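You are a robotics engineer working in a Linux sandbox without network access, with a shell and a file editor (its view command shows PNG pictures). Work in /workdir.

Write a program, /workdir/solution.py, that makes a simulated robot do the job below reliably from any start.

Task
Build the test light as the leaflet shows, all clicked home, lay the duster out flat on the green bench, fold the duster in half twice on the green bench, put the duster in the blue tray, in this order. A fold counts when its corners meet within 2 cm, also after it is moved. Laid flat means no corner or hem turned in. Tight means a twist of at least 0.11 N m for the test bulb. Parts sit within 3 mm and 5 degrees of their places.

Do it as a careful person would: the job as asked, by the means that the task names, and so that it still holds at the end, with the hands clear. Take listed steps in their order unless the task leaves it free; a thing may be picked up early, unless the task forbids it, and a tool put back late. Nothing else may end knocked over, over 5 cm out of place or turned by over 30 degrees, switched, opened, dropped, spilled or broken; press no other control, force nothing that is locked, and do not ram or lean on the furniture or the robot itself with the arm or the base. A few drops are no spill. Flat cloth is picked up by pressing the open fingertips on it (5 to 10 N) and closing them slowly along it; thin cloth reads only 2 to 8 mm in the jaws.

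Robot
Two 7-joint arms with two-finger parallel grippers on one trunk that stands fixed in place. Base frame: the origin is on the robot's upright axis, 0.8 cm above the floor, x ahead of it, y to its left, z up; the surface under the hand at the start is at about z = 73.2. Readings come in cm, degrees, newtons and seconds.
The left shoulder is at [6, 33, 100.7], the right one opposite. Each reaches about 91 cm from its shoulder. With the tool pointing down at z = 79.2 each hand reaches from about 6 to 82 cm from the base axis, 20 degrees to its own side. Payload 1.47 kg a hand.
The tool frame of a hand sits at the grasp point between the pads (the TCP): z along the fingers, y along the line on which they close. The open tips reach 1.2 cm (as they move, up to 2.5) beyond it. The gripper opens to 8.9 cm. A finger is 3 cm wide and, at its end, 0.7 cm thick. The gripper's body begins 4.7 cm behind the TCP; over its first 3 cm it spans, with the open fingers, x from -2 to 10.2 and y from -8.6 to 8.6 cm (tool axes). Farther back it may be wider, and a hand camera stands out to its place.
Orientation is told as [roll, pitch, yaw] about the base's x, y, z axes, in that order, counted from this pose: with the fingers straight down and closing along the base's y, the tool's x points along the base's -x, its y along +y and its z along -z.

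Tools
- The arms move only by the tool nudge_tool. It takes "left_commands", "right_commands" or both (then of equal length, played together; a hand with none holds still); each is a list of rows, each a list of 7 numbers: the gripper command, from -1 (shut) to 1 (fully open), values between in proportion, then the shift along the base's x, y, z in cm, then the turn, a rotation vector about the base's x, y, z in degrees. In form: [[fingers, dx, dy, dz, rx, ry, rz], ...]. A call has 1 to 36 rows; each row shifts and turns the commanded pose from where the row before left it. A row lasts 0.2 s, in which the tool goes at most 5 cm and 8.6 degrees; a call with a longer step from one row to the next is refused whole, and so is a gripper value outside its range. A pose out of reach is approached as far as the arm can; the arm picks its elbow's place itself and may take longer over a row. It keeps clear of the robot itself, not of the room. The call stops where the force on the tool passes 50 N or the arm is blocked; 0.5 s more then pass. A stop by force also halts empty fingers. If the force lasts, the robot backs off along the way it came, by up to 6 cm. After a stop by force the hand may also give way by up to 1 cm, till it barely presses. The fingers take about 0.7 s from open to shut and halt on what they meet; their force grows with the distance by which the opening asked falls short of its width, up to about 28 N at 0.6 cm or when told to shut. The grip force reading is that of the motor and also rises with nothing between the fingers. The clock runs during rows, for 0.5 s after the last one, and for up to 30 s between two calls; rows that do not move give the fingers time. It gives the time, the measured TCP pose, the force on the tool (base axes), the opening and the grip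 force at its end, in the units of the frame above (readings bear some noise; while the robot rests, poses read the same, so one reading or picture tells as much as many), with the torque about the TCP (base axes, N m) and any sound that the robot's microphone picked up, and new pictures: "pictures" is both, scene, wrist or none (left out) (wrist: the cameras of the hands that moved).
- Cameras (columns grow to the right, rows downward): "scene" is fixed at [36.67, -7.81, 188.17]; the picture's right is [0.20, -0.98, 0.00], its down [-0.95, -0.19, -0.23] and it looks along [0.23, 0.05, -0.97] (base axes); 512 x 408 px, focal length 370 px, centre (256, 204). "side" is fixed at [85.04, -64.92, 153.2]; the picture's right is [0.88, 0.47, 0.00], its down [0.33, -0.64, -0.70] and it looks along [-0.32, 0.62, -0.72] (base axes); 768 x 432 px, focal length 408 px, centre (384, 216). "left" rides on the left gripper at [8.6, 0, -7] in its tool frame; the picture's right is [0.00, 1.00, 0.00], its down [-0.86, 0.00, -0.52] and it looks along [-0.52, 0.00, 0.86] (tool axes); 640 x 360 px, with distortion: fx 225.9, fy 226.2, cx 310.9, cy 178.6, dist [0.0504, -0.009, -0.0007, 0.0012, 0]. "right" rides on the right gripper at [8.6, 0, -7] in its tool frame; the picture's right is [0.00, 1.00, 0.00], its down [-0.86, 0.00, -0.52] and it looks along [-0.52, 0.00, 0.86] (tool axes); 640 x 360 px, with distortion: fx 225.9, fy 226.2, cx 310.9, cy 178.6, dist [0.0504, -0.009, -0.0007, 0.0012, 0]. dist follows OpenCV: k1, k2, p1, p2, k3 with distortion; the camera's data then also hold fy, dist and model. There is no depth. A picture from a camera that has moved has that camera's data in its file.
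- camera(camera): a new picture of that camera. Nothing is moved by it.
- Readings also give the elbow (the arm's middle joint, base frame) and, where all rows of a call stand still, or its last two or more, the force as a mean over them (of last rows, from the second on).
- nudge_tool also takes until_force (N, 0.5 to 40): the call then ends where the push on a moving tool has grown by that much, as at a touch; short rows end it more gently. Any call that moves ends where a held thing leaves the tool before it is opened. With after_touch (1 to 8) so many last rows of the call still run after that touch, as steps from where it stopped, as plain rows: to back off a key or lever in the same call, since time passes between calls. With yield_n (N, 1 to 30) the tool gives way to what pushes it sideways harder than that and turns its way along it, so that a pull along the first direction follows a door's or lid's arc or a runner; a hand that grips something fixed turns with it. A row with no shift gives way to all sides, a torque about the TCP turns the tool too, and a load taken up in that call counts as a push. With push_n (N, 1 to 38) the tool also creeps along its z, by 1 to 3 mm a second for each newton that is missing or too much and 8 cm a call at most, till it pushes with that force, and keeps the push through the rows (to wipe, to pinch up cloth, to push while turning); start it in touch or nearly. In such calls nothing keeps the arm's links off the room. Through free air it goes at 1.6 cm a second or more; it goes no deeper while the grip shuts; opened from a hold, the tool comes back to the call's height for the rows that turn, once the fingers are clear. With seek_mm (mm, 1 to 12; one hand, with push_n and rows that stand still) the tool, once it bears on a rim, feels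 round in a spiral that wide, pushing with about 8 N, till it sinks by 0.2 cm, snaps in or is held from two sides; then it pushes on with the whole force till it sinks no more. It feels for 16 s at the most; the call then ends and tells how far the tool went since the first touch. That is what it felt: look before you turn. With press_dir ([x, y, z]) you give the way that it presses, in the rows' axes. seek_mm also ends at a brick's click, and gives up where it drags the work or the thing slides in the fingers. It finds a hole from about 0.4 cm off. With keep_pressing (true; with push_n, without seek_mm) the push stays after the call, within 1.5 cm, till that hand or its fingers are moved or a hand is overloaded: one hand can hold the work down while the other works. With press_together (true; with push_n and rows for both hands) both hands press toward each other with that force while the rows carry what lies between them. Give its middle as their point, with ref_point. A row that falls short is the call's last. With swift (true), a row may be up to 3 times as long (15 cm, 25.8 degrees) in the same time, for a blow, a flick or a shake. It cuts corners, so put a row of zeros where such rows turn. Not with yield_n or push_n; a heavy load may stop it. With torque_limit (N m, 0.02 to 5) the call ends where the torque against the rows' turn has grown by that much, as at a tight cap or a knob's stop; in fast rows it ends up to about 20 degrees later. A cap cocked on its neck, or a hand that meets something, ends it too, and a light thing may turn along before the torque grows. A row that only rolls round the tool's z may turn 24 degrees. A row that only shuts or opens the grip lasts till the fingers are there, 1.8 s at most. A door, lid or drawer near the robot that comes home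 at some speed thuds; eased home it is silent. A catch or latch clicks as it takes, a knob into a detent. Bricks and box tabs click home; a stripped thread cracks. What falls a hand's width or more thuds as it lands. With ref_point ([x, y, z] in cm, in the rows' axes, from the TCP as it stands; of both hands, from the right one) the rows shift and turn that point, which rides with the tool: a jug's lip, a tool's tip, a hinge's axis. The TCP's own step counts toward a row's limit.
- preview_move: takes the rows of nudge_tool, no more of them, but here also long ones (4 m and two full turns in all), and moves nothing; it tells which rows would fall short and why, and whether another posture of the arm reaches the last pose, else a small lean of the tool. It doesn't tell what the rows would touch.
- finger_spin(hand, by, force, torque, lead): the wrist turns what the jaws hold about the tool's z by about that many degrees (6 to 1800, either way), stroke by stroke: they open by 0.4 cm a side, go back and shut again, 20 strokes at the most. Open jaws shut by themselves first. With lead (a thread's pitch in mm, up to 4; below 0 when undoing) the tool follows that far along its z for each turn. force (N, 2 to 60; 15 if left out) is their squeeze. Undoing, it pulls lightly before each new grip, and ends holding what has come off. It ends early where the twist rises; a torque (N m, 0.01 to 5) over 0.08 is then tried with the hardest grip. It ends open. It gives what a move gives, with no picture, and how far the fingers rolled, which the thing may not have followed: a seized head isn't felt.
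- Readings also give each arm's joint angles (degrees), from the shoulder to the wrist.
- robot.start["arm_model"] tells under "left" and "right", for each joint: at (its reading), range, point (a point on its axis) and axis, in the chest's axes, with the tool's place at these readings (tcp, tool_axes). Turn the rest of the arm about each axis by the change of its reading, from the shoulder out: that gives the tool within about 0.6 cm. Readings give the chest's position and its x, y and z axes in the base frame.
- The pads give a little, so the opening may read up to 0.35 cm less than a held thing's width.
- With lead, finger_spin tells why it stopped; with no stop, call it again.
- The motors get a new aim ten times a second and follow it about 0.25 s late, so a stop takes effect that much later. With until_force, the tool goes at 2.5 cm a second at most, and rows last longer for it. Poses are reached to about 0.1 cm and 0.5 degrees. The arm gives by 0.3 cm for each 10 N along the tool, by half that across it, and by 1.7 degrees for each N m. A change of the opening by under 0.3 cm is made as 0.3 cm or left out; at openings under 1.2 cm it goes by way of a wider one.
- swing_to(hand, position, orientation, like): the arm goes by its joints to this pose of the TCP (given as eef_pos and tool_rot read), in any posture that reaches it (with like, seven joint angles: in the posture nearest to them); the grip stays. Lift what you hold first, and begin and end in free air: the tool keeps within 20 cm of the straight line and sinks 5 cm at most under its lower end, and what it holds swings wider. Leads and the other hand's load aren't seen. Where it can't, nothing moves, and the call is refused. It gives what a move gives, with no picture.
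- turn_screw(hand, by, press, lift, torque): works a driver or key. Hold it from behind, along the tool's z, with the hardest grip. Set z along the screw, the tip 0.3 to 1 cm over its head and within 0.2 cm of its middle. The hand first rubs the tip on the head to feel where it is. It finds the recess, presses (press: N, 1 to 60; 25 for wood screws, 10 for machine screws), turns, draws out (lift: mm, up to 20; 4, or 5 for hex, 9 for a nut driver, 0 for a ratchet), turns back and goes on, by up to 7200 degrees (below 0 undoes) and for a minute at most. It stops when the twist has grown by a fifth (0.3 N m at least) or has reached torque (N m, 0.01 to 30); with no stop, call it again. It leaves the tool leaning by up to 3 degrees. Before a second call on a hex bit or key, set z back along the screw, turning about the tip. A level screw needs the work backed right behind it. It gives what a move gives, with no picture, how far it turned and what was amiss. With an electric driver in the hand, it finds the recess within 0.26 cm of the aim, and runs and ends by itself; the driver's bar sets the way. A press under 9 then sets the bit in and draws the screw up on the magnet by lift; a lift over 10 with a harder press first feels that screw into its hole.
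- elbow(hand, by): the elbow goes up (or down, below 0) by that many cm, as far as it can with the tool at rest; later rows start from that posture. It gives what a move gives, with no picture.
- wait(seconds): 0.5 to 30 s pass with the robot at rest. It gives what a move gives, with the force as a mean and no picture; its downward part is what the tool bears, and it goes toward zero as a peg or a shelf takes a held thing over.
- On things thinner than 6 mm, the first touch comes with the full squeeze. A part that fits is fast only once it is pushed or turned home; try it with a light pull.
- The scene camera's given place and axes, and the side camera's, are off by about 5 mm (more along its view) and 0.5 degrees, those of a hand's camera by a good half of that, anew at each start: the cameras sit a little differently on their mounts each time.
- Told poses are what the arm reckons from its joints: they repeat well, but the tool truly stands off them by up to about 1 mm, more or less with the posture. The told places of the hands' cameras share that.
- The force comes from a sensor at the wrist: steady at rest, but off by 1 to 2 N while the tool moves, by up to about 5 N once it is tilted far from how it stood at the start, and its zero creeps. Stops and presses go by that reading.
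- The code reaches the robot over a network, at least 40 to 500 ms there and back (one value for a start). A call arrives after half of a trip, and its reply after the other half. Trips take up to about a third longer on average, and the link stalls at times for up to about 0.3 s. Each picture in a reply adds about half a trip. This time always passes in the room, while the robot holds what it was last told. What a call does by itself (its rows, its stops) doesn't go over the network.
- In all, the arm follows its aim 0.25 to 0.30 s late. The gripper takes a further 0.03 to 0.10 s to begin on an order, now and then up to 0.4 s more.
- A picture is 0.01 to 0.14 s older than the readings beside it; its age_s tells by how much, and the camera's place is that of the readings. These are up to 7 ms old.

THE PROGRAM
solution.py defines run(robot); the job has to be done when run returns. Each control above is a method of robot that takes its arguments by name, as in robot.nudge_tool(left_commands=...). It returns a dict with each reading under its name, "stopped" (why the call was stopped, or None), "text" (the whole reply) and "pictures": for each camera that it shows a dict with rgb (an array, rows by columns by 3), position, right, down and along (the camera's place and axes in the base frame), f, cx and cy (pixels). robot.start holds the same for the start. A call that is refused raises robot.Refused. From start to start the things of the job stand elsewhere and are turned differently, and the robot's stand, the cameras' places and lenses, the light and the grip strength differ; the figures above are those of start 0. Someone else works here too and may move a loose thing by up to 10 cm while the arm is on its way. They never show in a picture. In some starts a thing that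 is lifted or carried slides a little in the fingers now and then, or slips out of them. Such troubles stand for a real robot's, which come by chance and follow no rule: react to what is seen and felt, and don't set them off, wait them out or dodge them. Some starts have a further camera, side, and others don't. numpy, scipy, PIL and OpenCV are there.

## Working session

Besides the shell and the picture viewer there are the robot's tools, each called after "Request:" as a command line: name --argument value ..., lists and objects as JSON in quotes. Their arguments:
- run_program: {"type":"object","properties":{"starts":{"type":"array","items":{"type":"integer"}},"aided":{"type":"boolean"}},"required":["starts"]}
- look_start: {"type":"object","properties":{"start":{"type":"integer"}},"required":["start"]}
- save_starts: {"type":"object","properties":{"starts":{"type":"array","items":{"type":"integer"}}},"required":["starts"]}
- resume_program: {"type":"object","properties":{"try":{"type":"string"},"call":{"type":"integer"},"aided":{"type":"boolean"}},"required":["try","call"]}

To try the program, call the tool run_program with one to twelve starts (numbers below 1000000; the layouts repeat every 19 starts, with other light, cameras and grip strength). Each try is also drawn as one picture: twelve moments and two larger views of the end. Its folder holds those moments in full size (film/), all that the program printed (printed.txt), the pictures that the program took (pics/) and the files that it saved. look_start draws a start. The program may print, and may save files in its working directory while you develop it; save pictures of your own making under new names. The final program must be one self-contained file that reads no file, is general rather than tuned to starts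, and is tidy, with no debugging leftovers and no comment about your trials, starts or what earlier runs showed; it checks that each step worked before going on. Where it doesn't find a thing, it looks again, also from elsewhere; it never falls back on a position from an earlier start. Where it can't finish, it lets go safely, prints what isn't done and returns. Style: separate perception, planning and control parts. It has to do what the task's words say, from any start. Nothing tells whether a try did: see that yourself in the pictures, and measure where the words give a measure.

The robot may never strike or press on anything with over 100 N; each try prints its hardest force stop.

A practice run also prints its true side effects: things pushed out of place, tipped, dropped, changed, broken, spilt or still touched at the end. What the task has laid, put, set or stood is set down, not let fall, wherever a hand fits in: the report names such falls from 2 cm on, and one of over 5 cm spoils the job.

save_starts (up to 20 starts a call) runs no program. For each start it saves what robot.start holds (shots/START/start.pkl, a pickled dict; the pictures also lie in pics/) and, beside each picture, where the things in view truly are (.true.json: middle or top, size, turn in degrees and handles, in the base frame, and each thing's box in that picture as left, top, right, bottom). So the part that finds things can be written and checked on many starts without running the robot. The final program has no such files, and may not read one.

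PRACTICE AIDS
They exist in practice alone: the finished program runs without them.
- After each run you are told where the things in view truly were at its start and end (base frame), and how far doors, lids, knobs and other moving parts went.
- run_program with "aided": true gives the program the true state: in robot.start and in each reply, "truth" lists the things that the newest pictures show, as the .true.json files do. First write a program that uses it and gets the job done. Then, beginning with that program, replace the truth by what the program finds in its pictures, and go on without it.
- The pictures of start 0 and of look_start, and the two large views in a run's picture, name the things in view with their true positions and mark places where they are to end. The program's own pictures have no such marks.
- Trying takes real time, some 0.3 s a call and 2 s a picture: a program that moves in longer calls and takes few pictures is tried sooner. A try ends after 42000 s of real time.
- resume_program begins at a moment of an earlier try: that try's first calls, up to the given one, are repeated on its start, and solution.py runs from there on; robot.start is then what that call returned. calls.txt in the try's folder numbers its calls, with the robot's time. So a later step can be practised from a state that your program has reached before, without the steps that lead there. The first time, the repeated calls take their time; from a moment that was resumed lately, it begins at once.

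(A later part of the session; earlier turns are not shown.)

```bash
cd /workdir && cat src/60_hand.py src/70_cell.py src/90_run.py
```

```text
# ======================================================================================
# Control
# ======================================================================================


class Link:
    """The connection to the robot; it keeps the newest readings and the sounds of catches."""

    def __init__(self, robot):
        self.robot, self.reading, self.sounds = robot, robot.start, []

    def call(self, name, **arguments):
        try:
            reply = getattr(self.robot, name)(**arguments)
        except self.robot.Refused as refusal:
            raise Refusal(f"{name} was refused: {refusal}") from None
        if "left_eef_pos" in reply:
            self.reading = reply
        heard = " ".join(line for line in reply["text"].splitlines() if line.startswith("heard"))
        self.sounds += re.findall("snap|pop", heard.replace("click", "snap"))
        return reply


class Team:
    """One hand, or both in step. Stations and rows are lists with an entry for each hand."""

    def __init__(self, *hands):
        self.hands, self.link = hands, hands[0].link

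    def play(self, rows, push=0, **options):
        """Plays the rows, pressing down with that push, and tells why they were stopped, if they were."""
        if push:
            options.update(push_n=push, press_dir=[0, 0, -1])
        for first in range(0, len(rows), 36):
            commands = {f"{hand.side}_commands": list(own) for hand, own in zip(self.hands, zip(*rows[first:first + 36]))}
            stop = self.link.call("nudge_tool", **commands, **options)["stopped"]
            for hand in self.hands if stop or push else ():
                hand.commanded = None
            if stop:
                return stop
        return ""

    def move(self, *stations, opening=None, step=4.5, **options):
        """Sets the opening, then moves straight through the stations. An unasked stop is a mishap.

        The move goes on if a held thing seems to be lost, since that is also felt when the fingertips leave a surface.
        """
        for _ in range(4):
            path = [[hand.aim for hand in self.hands]] * (1 + any(opening not in (None, hand.asked) for hand in self.hands))
            for station in stations:
                legs = list(zip(self.hands, path[-1], station))
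                count = max(len(hand.way(start, end, step)) for hand, start, end in legs)
                path += zip(*(hand.way(start, end, step, count) for hand, start, end in legs))
            for hand, end in zip(self.hands, path[-1]):
                hand.commanded = hand.frame @ end
            stop = self.play([[hand.row(start, end, opening) for hand, start, end in zip(self.hands, *pair)]
                              for pair in zip(path, path[1:])], **options)
            if "left the tool" not in stop:
                break
            misses = length(np.array(path)[..., :3, 3] - [hand.pose[:3, 3] for hand in self.hands]).sum(1)
            stations = path[np.argmin(misses[:-1]) + 1:]
        if stop and not ("until_force" in options and "asked" in stop):
            raise Mishap(stop)
        return stop

    def fingers(self, *openings, shift=(0, 0, 0), **options):
        """Drives the fingers through the openings, a row each, and shifts the hands by so much in each row."""
        for hand in self.hands if any(shift) else ():
            hand.commanded = None
        return self.play([[hand.row(np.eye(4), pose_of(shift), opening) for hand in self.hands] for opening in openings], **options)


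class Hand:
    """Moves one hand and takes pictures with its camera, all in the work frame."""

    def __init__(self, link, side):
        self.link, self.side = link, side
        self.arm = Arm(link.robot.start, side)
        self.frame = np.eye(4)
        self.asked = FULL_OPENING
        self.told_mount = inverse(self.pose) @ View.told_pose(link.robot.start["pictures"][side])
        self.mount = self.told_mount
        self.commanded, self.is_calibrated = None, False
        self.force_zero = self.torque_zero = np.zeros(3)

    def read(self, name):
        return np.array(self.link.reading[f"{self.side}_{name}"])

    @property
    def pose(self):
        rotation = Rotation.from_euler("xyz", self.read("tool_rot"), degrees=True).as_matrix() @ TOOL_DOWN
        return inverse(self.frame) @ pose_of(self.read("eef_pos"), rotation)

    @property
    def aim(self):
        """The pose that the next row starts from."""
        if self.commanded is not None and length(self.commanded[:3, 3] - self.read("eef_pos")) < 0.25:
            return inverse(self.frame) @ self.commanded
        return self.pose

    @property
    def opening(self):
        return float(self.read("gripper_width"))

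    @property
    def shoulder(self):
        return apply(inverse(self.frame), self.arm.shoulder)

    def outward(self, point):
        return bearing(np.asarray(point)[..., :2] - self.shoulder[:2])

    def way(self, start, end, step, least=1):
        """Poses from start to end, turning the wrist the way round that keeps it off its stops."""
        ends = []
        for pose in (start, end):
            (azimuth, lean), middle = azimuth_and_lean(pose), self.outward(pose[:3, 3])
            ends.append(np.r_[pose[:3, 3], middle + wrap(azimuth - middle), lean])
        change = ends[1] - ends[0]
        count = int(np.ceil(max(least, length(change[:3]) / step, (abs(change[3]) + length(change[4:])) / 8.4)))
        return [pose_of(s[:3], attitude(s[3], s[4:])) for s in np.linspace(*ends, count + 1)[1:]]

    def row(self, start, end, opening=None):
        """One row of a move, in the robot's axes."""
        if opening is not None:
            self.asked = opening
        shift = self.frame[:3, :3] @ (end[:3, 3] - start[:3, 3])
        twist = self.frame[:3, :3] @ turn_vector(end[:3, :3] @ start[:3, :3].T)
        return [float(v) for v in (np.clip(2 * self.asked / FULL_OPENING - 1, -1, 1), *shift, *twist)]

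    def move(self, *stations, **options):
        return Team(self).move(*([station] for station in stations), **options)

    def fingers(self, *openings, **options):
        return Team(self).fingers(*openings, **options)

    def nudge(self, shift=(0, 0, 0), twist=(0, 0, 0), count=1, **options):
        """Shifts and turns the commanded pose by so much in all, in `count` rows."""
        step = pose_of(np.divide(shift, count), turn(np.divide(twist, count)))
        if self.commanded is not None:
            before = inverse(self.frame) @ self.commanded
            self.commanded = self.frame @ pose_of(before[:3, 3] + shift, turn(twist) @ before[:3, :3])
        return Team(self).play([[self.row(np.eye(4), step)]] * count, **options)

    def swing(self, pose, posture):
        """Goes to the pose by the joints."""
        target, self.commanded = self.frame @ pose, None
        angles = Rotation.from_matrix(target[:3, :3] @ TOOL_DOWN).as_euler("xyz", degrees=True)
        reply = self.link.call("swing_to", hand=self.side, position=target[:3, 3].tolist(),
                               orientation=angles.tolist(), like=posture.tolist())
        if reply["stopped"]:
            raise Mishap(reply["stopped"])
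        self.commanded = target

    def travel(self, space, goal, opening=None, load=None):
        """Goes to the goal by a way that is clear of the obstacles, and arrives with that opening."""
        try:
            self.follow(space, space.route(self, goal, opening or self.opening, load, direct=True), load)
        except Refusal:
            self.follow(space, space.route(self, goal, opening or self.opening, load, direct=False), load)
        if not np.allclose(self.aim, goal) or opening not in (None, self.asked):
            self.move(goal, opening=opening, step=2.5)

    def follow(self, space, stops, load):
        """Goes up to the first stop and swings on to the others, or goes there straight if the swing is refused."""
        if not np.allclose(stops[0][0], self.aim):
            self.move(stops[0][0], step=3)
        for pose, posture in stops[1:]:
            try:
                self.swing(pose, posture)
            except Refusal:
                straight = self.arm.follow(self.read("joint angles"), self.frame @ np.array(self.way(self.aim, pose, 2)))
                if not space.passable(self, straight, self.opening, 1.2, load):
                    raise
                self.move(pose)
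                if length((self.pose - pose)[:3, 3]) > 1:
                    raise

    def rest(self):
        """Lets the arm settle in free air, and takes the force felt there as zero."""
        self.link.call("wait", seconds=0.5)
        self.force_zero, self.torque_zero = self.read("wrist_force"), self.read("ft_torque")

    @property
    def force(self):
        return (self.read("wrist_force") - self.force_zero) @ self.frame[:3, :3]

    @property
    def twist(self):
        """The torque that resists a clockwise turn."""
        return (self.read("ft_torque") - self.torque_zero)[2]

    def touch(self, pose, beyond, doubt=np.inf, force=3.0, step=0.2):
        """Goes down slowly to the pose and a little beyond, and tells how far above the pose something was touched.

        The force reading wavers in motion, so a touch more than `doubt` above the pose counts only if it repeats.
        """
        before = np.inf
        while True:
            self.move(raised(pose, -beyond), step=step, until_force=force)
            height = self.pose[2, 3] - pose[2, 3]
            if height < doubt or height > before - 0.1:
                return height
            before = height

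    def bear(self, force, until=lambda: False):
        """Pushes straight down with that force, in steps that allow for the arm's give."""
        for _ in range(12):
            felt = self.force
            if until() or abs(force - felt[2]) < 2 and length(felt[:2]) < 2.5:
                return
            arm = self.pose[:3, 3] - self.shoulder
            give = (length(arm[:2]) * UP - arm[2] * unit(arm * [1, 1, 0])) * length(arm[:2]) / ARM_STIFFNESS
            change = np.clip(force - felt[2], -18, 9 if felt[2] < 16 else 4)
            self.nudge(at_height(felt / 30, 0) - give * change, count=3)

    def let_go(self):
        """Sets down whatever the hand may hold, opens it a little and lifts it clear."""
        if self.asked == 0 and self.opening > 0.12:
            self.rest()
            self.touch(raised(self.pose, -self.pose[2, 3]), 0, doubt=0, step=0.5)
            self.fingers(*[self.opening + 1.3] * 2)
        if self.pose[2, 3] < 13:
            self.move(raised(self.pose, 3), step=1)

    def camera_model(self):
        """The hand's camera in the tool frame, with the fingers open."""
        return View(self.link.robot.start["pictures"][self.side], self.mount, np.eye(4), FULL_OPENING)

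    def view(self):
        picture = self.link.call("camera", camera=self.side)["pictures"][self.side]
        tool = inverse(self.frame) @ View.told_pose(picture) @ inverse(self.told_mount)
        return View(picture, tool @ self.mount, tool, self.opening)


class Workcell:
    """Both hands at the bench, with what they have seen of it. One hand works while the other is parked."""

    def __init__(self, link):
        self.link = link
        self.left, self.right = self.hands = Hand(link, "left"), Hand(link, "right")
        self.scene, self.parked = None, []

    def other(self, hand):
        return self.right if hand is self.left else self.left

    def rounds(self, count):
        """Counts the rounds of a step, as long as there is time for the job."""
        for number in range(count):
            if self.link.reading["clock"] > TIME_LIMIT:
                raise Failure("the job takes too long")
            yield number

    def find_bench(self):
        """Finds the board roughly, which sets the work frame, and parks both hands."""
        for shift in ((0, 0, 0), (-6, 0, 4), (14, 0, 0)):
            for hand in self.hands if any(shift) else ():
                hand.move(shifted(hand.aim, shift))
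            picture = self.link.call("camera", camera="scene")["pictures"]["scene"]
            views = [hand.view() for hand in self.hands] + [View(picture, View.told_pose(picture))]
            frame, share = find_board(views, (15, -65), (100, 65), USUAL_BENCH_HEIGHT + np.arange(-3, 4), range(-45, 46, 3), 0.5)
            if share > 0.45:
                break
        else:
            raise Failure("the test light's board is nowhere to be seen")
        for hand, view in zip(self.hands, views):
            hand.frame, view.tool = frame, inverse(frame) @ view.tool
        for view in views:
            view.pose = inverse(frame) @ view.pose
        self.scene = Scene(views)
        for hand in (self.right, self.left):
            self.park(hand)

    def park(self, hand):
        if hand not in self.parked:
            space = self.scene.space()
            hand.travel(space, space.parking(hand))
            self.parked.append(hand)

    def use(self, hand):
        """Gets the other hand out of the way and this one ready."""
        self.park(self.other(hand))
        self.parked = [self.other(hand)]
        for attempt in range(3):
            if not hand.is_calibrated:
                try:
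                    self.calibrate(hand, attempt)
                except Mishap as mishap:
                    print(f"Finding the board with the {hand.side} hand: {mishap}")
        if not hand.is_calibrated:
            raise Failure("the board can't be measured")
        return hand

    def look(self, hand, points, distance, direction=UP, roll=None):
        """A view of the points through the hand's camera."""
        space = self.scene.space()
        hand.travel(space, space.viewpoint(hand, points, distance, direction, roll), FULL_OPENING)
        hand.rest()
        return hand.view()

    def calibrate(self, hand, attempt):
        """Measures the board's place for this hand, and its camera's mount, from two far and five near views."""
        top, outward = BOARD[1::2], hand.outward((0, 0)) + 50 * attempt
        views = [self.look(hand, top * [2, 1.5, 1], 29, roll=-40 + 30 * attempt)]
        board, share = find_board(views, (-22, -28), (22, 28), [0], range(-8, 9), 0.25)
        if share < 0.35:
            raise Mishap("the board isn't where it seemed to be")
        hand.frame, views[0].tool = hand.frame @ board, inverse(board) @ views[0].tool
        for distance, roll, side, slant in ((28, 40, 180, 0.35), (17, 110, 90, 0.5), (17, 55, 180, 0.5), (17, 0, 0, 0),
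                                            (17, -55, -90, 0.5), (17, -110, 180, 0.5)):
            views.append(self.look(hand, top, distance, at_height(heading(outward + side) * slant, 1), roll))
        board, hand.mount = calibrate(views, hand.told_mount)
        hand.frame, hand.is_calibrated = hand.frame @ board, True
        if not self.other(hand).is_calibrated:
            self.other(hand).frame = hand.frame

    def survey(self, hand, wide=False):
        """Looks the bench over for the loose parts and the clutter."""
        xs, ys = ((-13, 3, 18), (-26, -4, 18, 38)) if wide else ((-11, 12), (-9, 15))
        patches = [slab(20, 30, 0, 1) + (x, y, 0) for row, x in enumerate(xs) for y in ys[::1 - 2 * (row % 2)]]
        views = []
        for patch in patches:
            try:
                views.append(self.look(hand, patch, 27))
            except Mishap as mishap:
                print(f"Looking the bench over: {mishap}")
        if not views:
            raise Mishap("the bench can't be looked over")
        self.scene.update(views, (-30, ys[0] - 17), (xs[-1] + 12, ys[-1] + 17))


def do_job(cell, to_do):
    """Works through the job and strikes each finished step off the list."""
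    cell.find_bench()
    cell.use(cell.left)
    builder = Builder(cell)
    for part in KIT:
        builder.fit(part)
        to_do.pop(0)
    Folder(cell).finish()
    to_do.pop(0)


def run(robot):
    cell = Workcell(Link(robot))
    to_do = [f"fit the {part.name}" for part in KIT] + ["lay the duster flat, fold it twice and put it in the tray"]
    try:
        do_job(cell, to_do)
    except (Failure, Mishap) as trouble:
        print(f"Stopped because {trouble}. Not done: {'; '.join(to_do)}.")
    for hand in cell.hands if cell.scene else ():
        try:
            hand.let_go()
            cell.park(hand)
        except Mishap as mishap:
            print(f"The {hand.side} hand isn't parked: {mishap}.")
```

```bash
cd /workdir && cat src/00_head.py dev/x1.py dev/w1.py dev/trace.py dev/hooks.py build.sh cl.sh
```

```text
"""Build the test light, lay the duster flat, fold it twice and put it in the tray.

Lengths are in cm and angles in degrees. Poses are 4x4 matrices. All planning is done in the
work frame: its origin lies on the bench top under the middle of the test light's board,
x points to the back of the bench, y to the left and z up.
"""
import itertools
import re
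from dataclasses import dataclass
from functools import cached_property

import cv2
import numpy as np
from scipy import ndimage, optimize
from scipy.spatial import ConvexHull, cKDTree
from scipy.spatial.transform import Rotation

# ======================================================================================
# Geometry
# ======================================================================================

UP = np.array([0.0, 0.0, 1.0])
TOOL_DOWN = np.diag([-1.0, 1.0, -1.0])


class Failure(Exception):
    """A step of the job can't be finished."""


class Mishap(Exception):
    """One action went wrong; the step may look again and go on."""


class Refusal(Mishap):
    """The robot refused a call and moved nothing."""


def unit(v):
    v = np.asarray(v, float)
    return v / np.maximum(np.linalg.norm(v, axis=-1, keepdims=True), 1e-12)


def length(v):
    return np.linalg.norm(v, axis=-1)


def wrap(angle):
    return (angle + 180) % 360 - 180


def bearing(v):
    v = np.asarray(v)
    return np.degrees(np.arctan2(v[..., 1], v[..., 0]))


def heading(angle):
    a = np.radians(angle)
    return np.stack([np.cos(a), np.sin(a)], -1)


def at_height(xy, z):
    xy = np.asarray(xy, float)[..., :2]
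    return np.concatenate([xy, np.zeros_like(xy[..., :1]) + np.asarray(z)[..., None]], -1)


def turn(vector):
    return Rotation.from_rotvec(np.asarray(vector, float), degrees=True).as_matrix()


def turn_vector(rotation):
    return Rotation.from_matrix(rotation).as_rotvec(degrees=True)


def pose_of(position=(0, 0, 0), rotation=np.eye(3)):
    position, rotation = np.asarray(position, float), np.asarray(rotation, float)
    pose = np.zeros(np.broadcast_shapes(position.shape[:-1], rotation.shape[:-2]) + (4, 4))
    pose[..., :3, :3], pose[..., :3, 3], pose[..., 3, 3] = rotation, position, 1
    return pose


def inverse(pose):
    return np.linalg.inv(pose)


def apply(pose, points):
    return np.asarray(points, float) @ pose[:3, :3].T + pose[:3, 3]


def shifted(pose, offset):
    return pose_of(offset) @ pose


def raised(pose, dz):
    return shifted(pose, UP * dz)


def attitude(azimuth, lean=(0, 0)):
    """Tool rotation: the camera side faces `azimuth`, the fingers lean by the level vector `lean`."""
    return turn([lean[1], -lean[0], 0]) @ turn(UP * (azimuth + 180)) @ TOOL_DOWN


def azimuth_and_lean(rotation):
    axis = rotation[:3, 2]
    lean = unit(axis[:2]) * np.degrees(np.arctan2(length(axis[:2]), -axis[2]))
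    return bearing(turn([-lean[1], lean[0], 0]) @ rotation[:3, 0]), lean


def grid(low, high, step):
    """Points of a level raster, indexed [x, y]."""
    return np.stack(np.meshgrid(*(np.arange(a, b + step / 2, step) for a, b in zip(low, high)), indexing="ij"), -1)


LIMIT[0]=1200
def shot(f,tag,z=8):
    L=f.cell.link; F=f.hand.frame; c=np.mean([h.pose[:3,3] for h in f.lay.hands],0)-[0,0,z]; ims=[]
    for cam in ('side','left'):
        try: p=L.call('camera',camera=cam)['pictures'][cam]
        except Mishap: ims.append(np.zeros((200,200,3),np.uint8)); continue
        v=View(p,inverse(F)@View.told_pose(p)); n=140 if cam=='side' else 330
        ims.append(cv2.resize(cv2.getRectSubPix(v.rgb[...,::-1].copy(),(n,n),tuple(v.project(c)) if cam=='side' else (311,170)),(200,200),interpolation=cv2.INTER_AREA))
    cv2.imwrite('shot%03d_%s.png'%(_N[0],tag),np.hstack(ims))
def rel(f,tag):
    lay=f.lay; c=np.mean([apply(h.pose,[0,0,2.45]) for h in lay.hands],0); C=corners(f.hand.frame); a=lay.along
    log(' ',tag,'#%d'%_N[0],'along',*((C-c)[:,:2]@a).round(1),'across',*((C-c)[:,:2]@[-a[1],a[0]]).round(1),'z',*C[:,2].round(1))
class Done(Exception): pass
_p=Folder.pinch
def pinch(f,d,lay,*a): f.lay=lay; t=_p(f,d,lay,*a); rel(f,'pinched'); return t
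Folder.pinch=pinch
after(Folder,'draw_along',lambda f,x,*a:(shot(f,'laid',4),rel(f,'laid')))
def hemlog(f,x,t,e,a):
    C=corners(f.hand.frame)[:,:2]; log('  hem off',(x-e).round(1).tolist(),'err',[(p-C[np.argmin(length(C-p))]).round(1).tolist() for p in x])
after(Folder,'find_hem',hemlog)
STOP=9
_l=Folder.look
def look(f):
    d=_l(f)
    if len(f.folds)>=STOP or f.folds and not is_folded(d,f.folds): raise Done
    return d
Folder.look=look
RESUME=None
def run(robot):
    try:
        if robot.start['clock']>1:
            n=len(open('calls.txt').read().split('\n')) if 0 else None
            c=load_state(robot,'/workdir/runs/'+RESUME[start_id()]+'.state'); f=Folder.__new__(Folder); f.cell,f.scene,f.hand=c,c.scene,c.left; f.__dict__.update(c.folder)
            f.finish()
        else: c=Workcell(Link(robot)); c.find_bench(); c.use(c.right); Folder(c).finish()
    except Done: pass
    except Exception as e: log('EXC',traceback.format_exc()[-600:])
RESUME=None; LIMIT[0]=2700
_run=run
def run(robot):
    try:
        if not RESUME: return _run(robot)
        c=load_state(robot,'/workdir/runs/'+RESUME+'.state')
        if c.folder: f=Folder.__new__(Folder); f.cell,f.scene,f.hand=c,c.scene,c.left; f.__dict__.update(c.folder)
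        else:
            b=Builder(c)
            for p in KIT:
                if p not in c.scene.fitted: b.fit(p)
            f=Folder(c)
        f.finish()
    except Exception as e: log('EXC',traceback.format_exc()[-600:])
import traceback
def after(cls,name,fn):
    f=getattr(cls,name)
    def g(self,*a,**k):
        x=f(self,*a,**k)
        try: fn(self,x,*a,**k)
        except Exception as e: log('traceerr',name,repr(e))
        return x
    setattr(cls,name,g)
def tr(p,h):
    t=TRUTH.get(TN[p])
    return '' if t is None else 'true %s t%d'%(apply(inverse(h.frame),t['centre']),t['tilt'])
def ps(p,P): return '%s t%.0f y%.0f'%(p.middle(P),tilt_of(P),bearing(-P[:3,2]) if abs(P[2,2])<.9 else bearing(P[:3,0]))
TAG=['init']
_print=print
def print(*a,**k):
    _print(*a,**k)
    if 'file' not in k: log('PRINT #%d'%_N[0],*a)
after(Hand,'view',lambda h,v:keep(v,TAG[0],frame=h.frame,side=h.side))
after(Link,'call',lambda L,r,*a,**k:heard(r) and log('   #%d'%_N[0],heard(r)))
after(Workcell,'calibrate',lambda c,x,h,a:log('cal #%d'%_N[0],h.side,(inverse(true_frame(shot_truth(start_id()%19)))@h.frame)[:3,3],(inverse(h.told_mount)@h.mount)[:3,3]))
after(Workcell,'survey',lambda c,x,h,w=False:log('survey #%d v%d'%(_N[0],_V[0]),w,[(p.name[-4:],*p.middle(P)[:2].round().astype(int).tolist()) for p,P in c.scene.poses.items() if p not in c.scene.fitted]))
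after(Builder,'inspect',lambda b,x,p:log('inspect #%d v%d'%(_N[0],_V[0]),p.name[-6:],x,ps(p,b.scene.poses[p]),tr(p,b.hand)))
after(TransferPlanner,'step',lambda s,t,h:log(' plan',s.hand.side,t and '%.0f>%.0f w%.1f o%.1f grip%s to %s'%(180-tilt_of(t.start@t.grip),180-tilt_of(t.goal@t.grip),t.width,t.opening,t.grip[:3,3],t.goal[:2,3].round(1))))
after(Builder,'take',lambda b,x,p,t:log(' took #%d'%_N[0],b.hand.opening))
_sd=Builder.set_down
def sd(b,p,place,seat):
    TAG[0]='held'; b.hand.view(); TAG[0]=p.name[-4:]; log(' over #%d v%d'%(_N[0],_V[0]),(b.hand.pose-place)[:3,3],tr(p,b.hand)); n=_N[0]; x=_sd(b,p,place,seat); log(' set',x,_N[0]-n,(b.hand.pose-place)[:3,3],b.hand.force); return x
Builder.set_down=sd
after(Builder,'latch_holder',lambda b,x,r:log(' latch #%d'%_N[0],x))
after(Builder,'press_home',lambda b,x,p:log(' pressed #%d'%_N[0],np.array(ZS[-3:])-ZS[-4]))
ZS=[]
after(Hand,'touch',lambda h,x,p,*a,**k:ZS.extend([p[2,3],h.pose[2,3]]))
after(Hand,'bear',lambda h,x,*a,**k:ZS.append(h.pose[2,3]))
TW=[]
after(Hand,'nudge',lambda h,x,*a,**k:TW.append(h.twist) if 'twist' in k else 'torque_limit' in k and log(' stroke #%d'%_N[0],x[:30]))
after(Builder,'wring',lambda b,x,*a:(log(' wring #%d'%_N[0],x,np.array(TW[-12:])),TW.clear()))
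after(Hand,'bear',lambda h,x,f,*a,**k:f>100 and log('  bear #%d'%_N[0],f,h.force,h.pose[:3,3]))
def save_state(c,name,folder=None):
    pickle.dump(dict(hands=[(h.frame,h.mount,h.told_mount,h.is_calibrated,h.asked) for h in c.hands],parked=[h.side for h in c.parked],low=c.scene.low,high=c.scene.high,clutter=c.scene.clutter,poses={KIT.index(p):P for p,P in c.scene.poses.items()},fitted=[KIT.index(p) for p in c.scene.fitted],sounds=c.link.sounds,tray=c.scene.tray,folder=folder,call=_N[0]),open(name+'.state','wb')); folder or log('STATE',name,'#%d'%_N[0],'t%.0f'%c.link.reading['clock'])
def load_state(robot,path):
    fix_start(robot); c=Workcell(Link(robot)); d=pickle.load(open(path,'rb'))
    for h,x in zip(c.hands,d['hands']): h.frame,h.mount,h.told_mount,h.is_calibrated,h.asked=x
    c.parked=[h for h in c.hands if h.side in d['parked']]; S=c.scene=Scene.__new__(Scene); S.low,S.high,S.clutter=d['low'],d['high'],d['clutter']; S.poses={KIT[i]:P for i,P in d['poses'].items()}; S.fitted=[KIT[i] for i in d['fitted']]; c.link.sounds+=d['sounds']; S.tray=d.get('tray'); c.folder=d.get('folder'); return c
after(Builder,'fit',lambda b,x,p:save_state(b.cell,p.name.split()[-1]))

def corners(F): return apply(inverse(F),TRUTH['duster']['own_corners'])
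def gaps(F):
    C=corners(F); return np.sort([length(a-b) for a,b in itertools.combinations(C,2)])
_TOP=[0]; LAST=[None]
after(Hand,'view',lambda h,v:LAST.__setitem__(0,v))
def looked(f,d):
    v=LAST[0]; n=len(f.folds); half=(24,18,12)[n]; c=f.place if n==0 else d.middle; k=128/half; F=f.hand.frame
    im=v.sample(v.rgb,at_height(grid(c-half,c+half-1/k,1/k),f.level()))[::-1,::-1,::-1].copy(); C=corners(F)
    for i,p in enumerate(C): cv2.circle(im,(int((c[1]+half-p[1])*k),int((c[0]+half-p[0])*k)),2,[(0,0,255),(255,0,0),(0,0,0),(255,255,255)][i],1)
    G=gaps(F); tag='%d #%d f%d %.2f'%(start_id(),_N[0],n,[TRUTH['duster']['lies_open'],G[1],G[-1]][n]); cv2.putText(im,tag,(3,250),0,.5,(255,255,255),1); cv2.imwrite('top%02d.png'%_TOP[0],im); _TOP[0]+=1
    more=''
    if n: A=d.axes(f.folds[0]); more='%s %s %s'%(np.diff(d.spans(A[0]))[[0,-1],0].round(1),np.diff(d.spans(A[1]))[[0,-1],0].round(1),((C[:,:2]-d.middle)@A.T).round(1).tolist())
    log('look',tag,'v%d'%_V[0],int(is_folded(d,f.folds)),'a%.2f'%(d.area/DUSTER_SIDE**2*2**n),d.middle.round(1),more)
    save_state(f.cell,'c%d'%_N[0],dict(folds=f.folds,tugs=f.tugs,place=f.place,last_seen=f.last_seen))
after(Folder,'look',looked)
after(Folder,'__init__',lambda f,x,c:log('folder #%d'%_N[0],f.place,f.scene.tray[:2,3],f.scene.low,f.scene.high))
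after(Team,'fingers',lambda t,x,*a,**k:'push' in k and a[-1]==0 and len(a)>5 and log(' pinch #%d'%_N[0],[(h.side[0],h.opening) for h in t.hands]))
after(Folder,'pinch',lambda f,x,d,lay,*a:log(' lay',lay.along.round(1),[(int(azimuth_and_lean(p)[0]),int(180.5-tilt_of(p))) for p in lay.stations[0]],'c%.1f'%lay.cost))

# ---------------- dev hooks ----------------
import os,time,json,glob,pickle
np.set_printoptions(precision=2,suppress=True,linewidth=190)
_T0=time.time(); _LOG=open('log.txt','w') if 'runs' in os.getcwd() else None
def log(*a): print('%4.0f'%(time.time()-_T0),*a,file=_LOG,flush=True)
def start_id(): return int(os.getcwd().split('start')[-1].split('_')[0])
def shot_truth(i):
    T={}
    for f in glob.glob(f'/workdir/shots/{i}/pics/*.true.json'):
        for t in json.load(open(f))['things']:
            if t['name']=='blue tray' and 'top' not in t: continue
            T[t['name']]=t
    return T
def true_frame(T):
    b=T['green bench']; return pose_of(b['top'],turn(UP*(b['yaw']+90)))@pose_of([-12.5,18.5,0])
TRUTH={}; _N=[0]; LIMIT=[1500]
_call=Link.call
def _logged(self,name,**kw):
    _N[0]+=1
    if _N[0]==1: LIMIT.append(time.time())
    if time.time()-LIMIT[1]>LIMIT[0]: raise TimeoutError('watchdog')
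    try: r=_call(self,name,**kw)
    except Mishap as e: log('   #',_N[0],e); raise
    for t in r.get('truth') or []:
        if t['name']=='blue tray' and 'top' not in t: continue
        TRUTH[t['name']]=t
    if r.get('stopped') and 'asked' not in r['stopped'] and 'seek_mm' not in kw: log('   #',_N[0],name,'STOPPED',r['stopped'])
    return r
Link.call=_logged
_V=[0]
def keep(v,tag,**extra):
    os.makedirs('v',exist_ok=True)
    d=dict(png=cv2.imencode('.png',v.rgb[...,::-1])[1],f=v.focal[0],fy=v.focal[1],cx=v.centre[0],cy=v.centre[1],dist=v.distortion,pose=v.pose,tool=v.tool,opening=v.opening,truth=dict(TRUTH),call=_N[0],**extra)
    pickle.dump(d,open('v/%03d_%s.pkl'%(_V[0],tag),'wb')); _V[0]+=1
def loadv(f):
    d=pickle.load(open(f,'rb')); d['rgb']=cv2.imdecode(d['png'],1)[...,::-1]; v=View(d,d['pose'],d['tool'],d['opening']); v.d=d; return v
def extra(r): return ' | '.join(l.split('; the commanded')[0] for l in r['text'].split('\n') if not l.startswith(('left_','right_','chest','clock','right joints','left joints','stops so far')))
def fix_start(robot):
    """resume support"""
    d=pickle.load(open(f'/workdir/shots/{start_id()%19}/start.pkl','rb'))
    if 'arm_model' not in robot.start or robot.start.get('clock',1)>0:
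        r=robot.wait(seconds=1); r['arm_model']=d['arm_model']
        r['pictures']={c:robot.camera(camera=c)['pictures'][c] for c in('left','right','scene')}
        robot.start=r
def rig(robot):
    fix_start(robot)
    L=Link(robot); T=shot_truth(start_id()); F=true_frame(T); TRUTH.update(T)
    l,r=Hand(L,'left'),Hand(L,'right'); l.frame=r.frame=F
    for h in (l,r): h.asked=0 if h.read('grasp_force')>8 else h.opening
    for t in robot.start.get('truth') or []:
        if t['name']!='blue tray': TRUTH[t['name']]=t
    return L,l,r,F
def tipp(p,R,w): return pose_of(np.array(p,float)-R[:,2]*tip_reach(w),R)
def heard(r): return ' '.join(l for l in r['text'].split('\n') if l.startswith('heard'))
TN={HOLDER:'bulb holder',RING:'skirt ring',BULB:'test bulb',SWITCH:'switch module',FUSE:'fuse bridge',PROBE:'probe terminal',NEON:'pilot neon'}
#!/bin/bash
cd /workdir
if [ $# -eq 0 ]; then cat src/*.py > solution.py; else cat src/*.py dev/hooks.py "$@" > solution.py; fi
cat src/*.py dev/hooks.py > dev/lib.py
python -m py_compile solution.py
#!/bin/bash
# cloth log digest: cl.sh RUN [pattern]
for d in /workdir/runs/$1*; do echo "== $(basename $d) $(grep ' f0 ' $d/log.txt | awk '{printf "%s ",substr($6,3)} END {print $4}')"; sed -n '/ look /,$p; /pinch #/,$p' $d/log.txt | uniq | grep -v ' f0 ' | grep -E "${2:-.}" | cut -c6-175 | sed "s/  */ /g; s/[][,'()]//g"; done
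```

```bash
cd /workdir && ./cl.sh 073 | cut -c1-170; cat src/10_models.py | sed -n 1,60p
```

```text
== 073_start1 31 50 61 83 91 95 97 #117
 pinch #125 l 0.25 r 0.32
 lay  1. -0. 87 0 87 14 c9.0
 pinched #125 along 24.5 -0.1 -1.8 24.1 across 12.6 12.2 -13.4 -14.5 z 0.0 0.0 1.5 0.2
 laid #130 along -10.4 -0.8 -1.7 -12.4 across 14.4 11.4 -14.0 -12.3 z 0.5 11.1 12.2 0.0
 hem off 3.6 1.6 2.4 1.9 err 0.0 -0.1 0.3 0.1
look 1 #144 f1 10.76 v31 0 a1.24 -4.4 27.8  5.2 15.6 26.9 3.6 -8.6 12.9 2.1 14.4 -3.6 -11.7 -8.5 -14.1
== 073_start10 30 49 92 91 97 #101
 pinch #109 l 0.23 r 0.23
 lay 1. 0.1 95 0 95 0 c0.7
 pinched #109 along -1.2 0.3 24.1 23.9 across 13.4 -12.8 -13.9 13.5 z 0.1 1.1 0.1 0.3
 laid #114 along -1.1 0.1 -10.8 -13.2 across 13.4 -12.7 -15.4 11.8 z 12.0 13.0 0.1 0.1
 hem off 1.5 -1.8 3.6 -1.2 err 0.0 -0.2 0.5 0.3
look 10 #128 f1 1.51 v29 1 a0.95 -7. 27. 13.5 12.8 27. 27.9 -7.2 13.5 -6.1 -13.3 -7.1 -13.6 -5.7 13.7
 pinch #134 l 0.31
 lay -0.1 1.  7 0 c0.5
 pinched #134 along 10.3 -9.6 -10.4 10.6 across 6.3 5.2 6.2 5.0 z 0.2 0.4 0.1 0.1
 laid #139 along -9.1 -10.3 -11.9 -10.8 across 7.2 4.0 5.4 4.0 z 0.6 1.2 0.1 0.1
look 10 #145 f2 3.67 v31 0 a1.05 -8. 27.6 13.4 12.   7.8 14.5 -7.4 -4.8 -4.4 -6.2 -5.3 -7.7 -4.1 -6.4
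== 073_start11 36 46 55 73 85 91 95 93 98 #147
 pinch #155 l 0.22 r 0.22
 lay -1. -0.1 98 0 98 0 c0.9
 pinched #155 along -0.4 24.6 24.8 -0.3 across -13.5 -13.5 13.8 13.2 z -0.0 0.1 -0.0 0.2
 laid #160 along -0.3 -13.1 -12.0 -0.3 across -13.7 -12.9 14.2 13.3 z 12.1 -0.0 -0.0 12.1
 hem off -1.1 -0.7 -2.0 -0.9 err -0.1 -0.1 -0.1 0.3
look 11 #174 f1 0.81 v37 1 a0.97 -9.7 28.4 13.3 13.  27.2 27.7 -6.9 -13.6 -6.8 -13.6 -7.0 13.7 -6.5 13.0
 pinch #180 l 0.81
 pinch #184 l 0.3
 lay -0.1 1.  7 0 c1.0
 pinched #184 along 11.2 11.4 -11.0 -10.3 across -4.7 -4.5 -5.2 -4.8 z -0.0 -0.0 -0.0 0.1
 laid #189 along -8.9 -12.1 -11.0 -10.7 across -5.7 -1.7 -5.8 -5.3 z -0.0 0.1 -0.0 0.7
look 11 #198 f2 5.10 v40 0 a1.01 -9.6 26.8 13.4 4.6 12.5 14.9 -7.2 4.4 -3.2 7.6 -7.3 6.5 -6.8 6.1
== 073_start14 32 53 78 78 86 88 97 #123
PRINT #84 The duster: there is no room to drag it; looking again.
 pinch #131 l 0.24 r 0.24
 lay  1. -0. 87 0 87 0 c0.1
 pinched #131 along -0.3 -1.1 24.6 24.1 across 13.4 -13.1 -14.0 13.2 z 0.1 -0.0 -0.0 0.3
 laid #136 along -0.4 -0.8 -11.9 -12.7 across 13.7 -13.5 -14.4 12.9 z 12.0 11.9 -0.0 -0.0
 hem off 1.5 -0.6 2.5 -0.9 err 0.2 -0.2 0.2 0.4
look 14 #153 f1 0.32 v36 1 a0.99 -5. 24.1 13.1 13.1 27.4 27.8 -6.8 13.8 -7.1 -13.5 -7.1 -13.6 -6.6 13.9
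 pinch #159 l 0.29
 lay 0. 1. -1 0 c0.5
 pinched #159 along 10.5 -10.8 -11.5 10.7 across 6.0 5.6 5.6 5.8 z -0.0 0.1 -0.0 -0.0
 laid #164 along -10.0 -11.1 -12.5 -10.6 across 5.9 5.4 5.5 5.3 z -0.0 0.4 -0.0 -0.0
look 14 #170 f2 2.62 v38 1 a1.05 -5.1 24.9 13.6 13.  14.4 14.1 -6.9 -5.2 -6.5 -6.4 -6.3 -7.8 -6.2 -5.8
 pinch #176 l 1.15
 pinch #180 l 0.48
 lay  1. -0. -92 0 c0.0
 pinched #180 along -7.5 -6.9 -6.7 -6.5 across -3.8 -4.6 -6.1 -4.2 z -0.0 0.2 -0.0 -0.0
look 14 #188 f2 2.69 v40 0 a0.94 -2.8 56.1 13.5 11.6  3.6 13.7 -4.6 -5.6 -6.2 -6.6 -6.1 -7.8 -5.8 -5.6
== 073_start17 29 46 66 89 94 96 97 97 97 #148
PRINT #130 The duster: there is no room to drag it; looking again.
 pinch #156 l 0.2 r 0.2
 lay  1. -0.1 87 0 87 0 c0.2
 pinched #156 along -0.6 -0.3 24.3 23.6 across 13.7 -13.5 -13.3 13.8 z 0.2 0.1 0.2 0.2
 laid #161 along -0.6 -0.3 -12.2 -12.8 across 13.8 -13.4 -14.1 13.0 z 12.1 11.9 0.1 0.1
 hem off 1.9 -0.8 1.8 -0.5 err 0.1 -0.1 0.1 0.3
look 17 #175 f1 0.17 v39 1 a0.99 -6.1 26.3 13.4 13.1 27.4 27.7 -7.0 13.4 -6.5 -13.6 -6.4 -13.7 -6.9 13.4
 pinch #181 l 0.24
 lay 0.1 1.  -5 0 c0.5
 pinched #181 along 10.3 -10.7 -11.6 10.4 across 6.3 5.3 4.9 6.2 z 0.2 0.2 0.1 0.1
 laid #186 along -9.8 -10.7 -12.0 -10.5 across 6.1 5.4 5.4 5.5 z 0.1 0.4 0.1 0.2
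look 17 #195 f2 2.26 v42 1 a1.04 -6.1 27.1 13.2 13.3 14.4 14.  -7.1 -5.1 -6.4 -6.2 -6.3 -7.2 -6.4 -5.7
 pinch #201 l 0.88
 pinch #205 l 0.65
 lay  1. -0. -96 0 c0.1
 pinched #205 along -6.4 -6.2 -5.9 -5.8 across -3.2 -3.5 -4.9 -3.6 z 0.1 0.3 0.1 0.2
look 17 #213 f2 1.75 v44 1 a1.03 -1.2 56.  13.1 13.4 15. 13.9 -6.7 -6.1 -6.3 -6.4 -5.7 -7.6 -5.7 -6.0
== 073_start7 32 47 74 80 92 97 #109
 pinch #117 l 0.23 r 0.23
 lay -1. 0.2 81 0 81 0 c3.4
 pinched #117 along 25.0 24.0 -0.4 -0.4 across -13.4 13.3 13.7 -13.4 z 0.1 0.4 0.1 0.2
 laid #122 along -12.8 -11.5 -0.4 -0.3 across -13.9 13.2 13.7 -13.5 z 0.2 0.1 11.9 12.1
 hem off -1.4 0.4 -3.0 1.0 err -0.2 -0.2 -0.3 0.1
look 7 #137 f1 0.77 v30 1 a0.99  4. 29.6 13.4 13.3 27.4 27.7 -7.0 -13.9 -6.8 13.5 -6.4 13.6 -6.3 -13.6
 pinch #143 l 0.41
 lay -0.2 -1.  -14 0 c0.0
 pinched #143 along -12.0 10.7 10.5 -10.9 across 5.0 5.8 5.6 4.4 z 0.2 0.1 0.2 0.2
 laid #148 along -12.6 -10.6 -10.1 -11.1 across 5.5 5.7 5.9 5.2 z 0.4 0.1 0.1 0.5
look 7 #154 f2 2.55 v32 1 a1.04  3.3 25.9 13. 13.6 14.7 13.7 -6.7 -7.4 -6.9 -5.4 -7.2 -5.0 -6.5 -6.1
 pinch #160 l 0.96
 pinch #164 l 0.64
 lay -1. 0. -101 0 c1.2
 pinched #164 along -7.4 -8.6 -8.8 -7.1 across -5.7 -2.8 -2.2 -3.7 z 0.2 0.2 0.2 0.4
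look 7 #172 f2 3.24 v34 0 a0.80 -0.9 52.4 11.7 8.5 15.3 11.9 -4.5 -8.4 -4.8 -5.7 -3.7 -5.4 -4.4 -6.6
# ======================================================================================
# Shapes of the gripper, the kit, the duster and the tray
# ======================================================================================

TIME_LIMIT = 2700  # Seconds on the robot's clock.
FULL_OPENING = 8.88
PAD_HALF_WIDTH = 1.55
ARM_STIFFNESS = 4.5e4  # N cm per radian, about the shoulder.
BOARD_SIZE = np.array([9.0, 18.0, 2.2])
RIM_TOP = 2.8
USUAL_BENCH_HEIGHT = 74
BULB_PITCH = 0.36
TIGHT_TWIST = 0.11  # N m.
DUSTER_SIDE = 27.4
TUG_OPENING = 1.5
PRESS_HEIGHT = 0.4  # From here the fingertips feel their way down onto the cloth.
TRAY_SIDE, TRAY_HEIGHT, TRAY_FLOOR = 20.0, 2.8, 0.4
CLUTTER_EDGE_HEIGHT, CLUTTER_HEIGHT = 3.6, 7
LEAFLET_HEIGHT, LEAFLET_SLOPE = 28, 2.5
BACK_ROW = 44  # From this far behind the bench's front edge, things may rise as the leaflet does.


def tip_reach(opening):
    """How far the fingertips stand beyond the TCP."""
    return np.interp(opening, [0, 2.2, 3.3, 4.39, 5.5, 6.68, 7.8, 8.88], [2.5, 2.54, 2.48, 2.37, 2.2, 1.96, 1.63, 1.22])


def tips_at(point, rotation, opening=0.0):
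    """The tool pose that puts the fingertips at a point."""
    return pose_of(np.asarray(point, float) - rotation[..., :3, 2] * tip_reach(opening), rotation[..., :3, :3])


def gripper_boxes(opening):
    """Low and high corners of boxes round one half of the gripper; the other half is mirrored in y."""
    tip, pad = tip_reach(opening), opening / 2
    return np.array([[(-PAD_HALF_WIDTH, pad, tip - 4), (PAD_HALF_WIDTH, pad + 0.68, tip)],
                     [(-0.9, pad, tip - 4), (0.9, pad + 1.25, tip - 0.85)],
                     [(-1.4, pad, tip - 5.2), (1.4, pad + 2.4, tip - 3.9)],
                     [(-1.3, 0.6 * pad, -8.5), (1.3, min(pad + 4.9, 8.6), tip - 5.2)],
                     [(-3.4, -1, -26), (3.4, 5.1, -4.3)],
                     [(-6, -1, -26), (5, 3.5, -7.4)],
                     [(5, -1, -12), (11.8, 1.9, -6)]])


def box(low, high):
    return np.array(list(itertools.product(*zip(low, high))), float)


def slab(size_x, size_y, bottom, top):
    return box((-size_x / 2, -size_y / 2, bottom), (size_x / 2, size_y / 2, top))


def lathe(*profile, angles=range(0, 360, 15)):
    """Corners of a body turned about z from (height, radius) pairs."""
    return np.concatenate([at_height(heading(np.array(angles)) * radius, z) for z, radius in profile])


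def tube(inner, outer, bottom, top):
    return [lathe(*itertools.product((bottom, top), (inner, outer)), angles=(a, a + 10, a + 20)) for a in range(0, 360, 20)]
```

```bash
cd /workdir; ls runs/073_start1 runs/073_start1/film runs/073_start1/pics | tr '\n' ' ' | cut -c1-1500; sed -n '118,146p' runs/073_start1/calls.txt | cut -c1-150; python - <<'E'
import pickle,glob
d=pickle.load(open(sorted(glob.glob('runs/073_start17/v/*.pkl'))[-1],'rb'))
print(d['truth']['duster']); print(d['truth']['blue tray'])
E
```

```text
runs/073_start1: c108.state c117.state c144.state c63.state c72.state c81.state c90.state c99.state calls.txt film film.png log.txt pics printed.txt shot130_laid.png solution.py top00.png top01.png top02.png top03.png top04.png top05.png top06.png top07.png v  runs/073_start1/film: 00_0s.png 01_15s.png 02_33s.png 03_63s.png 04_79s.png 05_95s.png 06_126s.png 07_151s.png 08_183s.png 09_228s.png 10_289s.png 11_324s.png  runs/073_start1/pics: 000_left.json 000_left.png 000_right.json 000_right.png 000_scene.json 000_scene.png 000_side.json 000_side.png 001_scene.json 001_scene.png 002_left.json 002_left.png 003_right.json 003_right.png 010_right.json 010_right.png 014_right.json 014_right.png 018_right.json 018_right.png 021_right.json 021_right.png 026_right.json 026_right.png 029_right.json 029_right.png 033_right.json 033_right.png 038_left.json 038_left.png 042_left.json 042_left.png 046_left.json 046_left.png 049_left.json 049_left.png 053_left.json 053_left.png 058_left.json 058_left.png 062_left.json 062_left.png 065_left.json 065_left.png 069_left.json 069_left.png 073_left.json 073_left.png 077_left.json 077_left.png 081_left.json 081_left.png 092_left.json 092_left.png 103_left.json 103_left.png 114_left.json 114_left.png 125_left.json 125_left.png 136_left.json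 136_left.png 146_left.json 146_left.png 153_left.json 153_left.png 160_side.json 160_side.png 161_left.json 161_left.png 163_left.json 163_left.png 164_right.json 164_right.png 177_left.json 177_left.png 
118 250.6 s swing_to
119 252.6 s nudge_tool
120 255.2 s swing_to
121 257.2 s nudge_tool
122 258.7 s wait
123 259.1 s camera
124 261.1 s nudge_tool
125 288.6 s nudge_tool
126 292.3 s nudge_tool
127 294.5 s nudge_tool
128 297.8 s nudge_tool
129 298.3 s camera
130 298.9 s camera
131 300.5 s wait
132 300.9 s camera
133 301.6 s camera
134 303.6 s nudge_tool
135 306.1 s nudge_tool
136 308.5 s nudge_tool
137 310.9 s nudge_tool
138 312.5 s nudge_tool
139 314.2 s nudge_tool
140 317.4 s swing_to
141 319.6 s swing_to
142 321.6 s nudge_tool
143 323.1 s wait
144 323.6 s camera
{'name': 'duster', 'centre': [59.0, 44.4, 74.9], 'corners': [[66.1, 50.7, 74.5], [52.7, 51.0, 76.0], [53.0, 36.9, 74.5], [65.4, 37.4, 75.8]], 'top_z': 76.3, 'own_corners': [[52.1, 38.4, 74.6], [52.4, 38.1, 74.7], [53.0, 36.9, 74.5], [53.1, 38.5, 74.6]], 'lies_open': 0.26}
{'name': 'blue tray', 'top': [57.7, 43.3, 74.5], 'size': [19.0, 19.0], 'yaw': -90.0}
```

```bash
cd /workdir && python - <<'E'
import cv2,numpy as np
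d='runs/073_start1/pics/'
ims=[cv2.resize(cv2.imread(d+n),(512,288),interpolation=cv2.INTER_AREA) for n in('160_side.png','163_left.png','164_right.png','177_left.png')]
cv2.imwrite('m.png',np.vstack([np.hstack(ims[:2]),np.hstack(ims[2:])]))
E
for k in 7:117 10:109 11:155 14:131 17:156; do sed -n "$((${k#*:}-1)),${k#*:}p" runs/073_start${k%:*}/calls.txt | tr '\n' ' '; echo; done; sed -n '/pinch #125/,$p' runs/073_start1/log.txt | cut -c1-100
```

```text
116 211.3 s nudge_tool 117 220.3 s nudge_tool 
108 214.4 s nudge_tool 109 228.0 s nudge_tool 
154 250.1 s nudge_tool 155 257.8 s nudge_tool 
130 241.1 s nudge_tool 131 249.7 s nudge_tool 
155 303.4 s nudge_tool 156 321.1 s nudge_tool 
 336  pinch #125 [('l', 0.25), ('r', 0.32)]
 336  lay [ 1. -0.] [(87, 0), (87, 14)] c9.0
 336   pinched #125 along 24.5 -0.1 -1.8 24.1 across 12.6 12.2 -13.4 -14.5 z 0.0 0.0 1.5 0.2
 378   laid #130 along -10.4 -0.8 -1.7 -12.4 across 14.4 11.4 -14.0 -12.3 z 0.5 11.1 12.2 0.0
 388   hem off [[3.6, 1.6], [2.4, 1.9]] err [[0.0, -0.1], [0.3, 0.1]]
 414 look 1 #144 f1 10.76 v31 0 a1.24 [-4.4 27.8] [ 5.2 15.6] [26.9  3.6] [[-8.6, 12.9], [2.1, 14.4]
```

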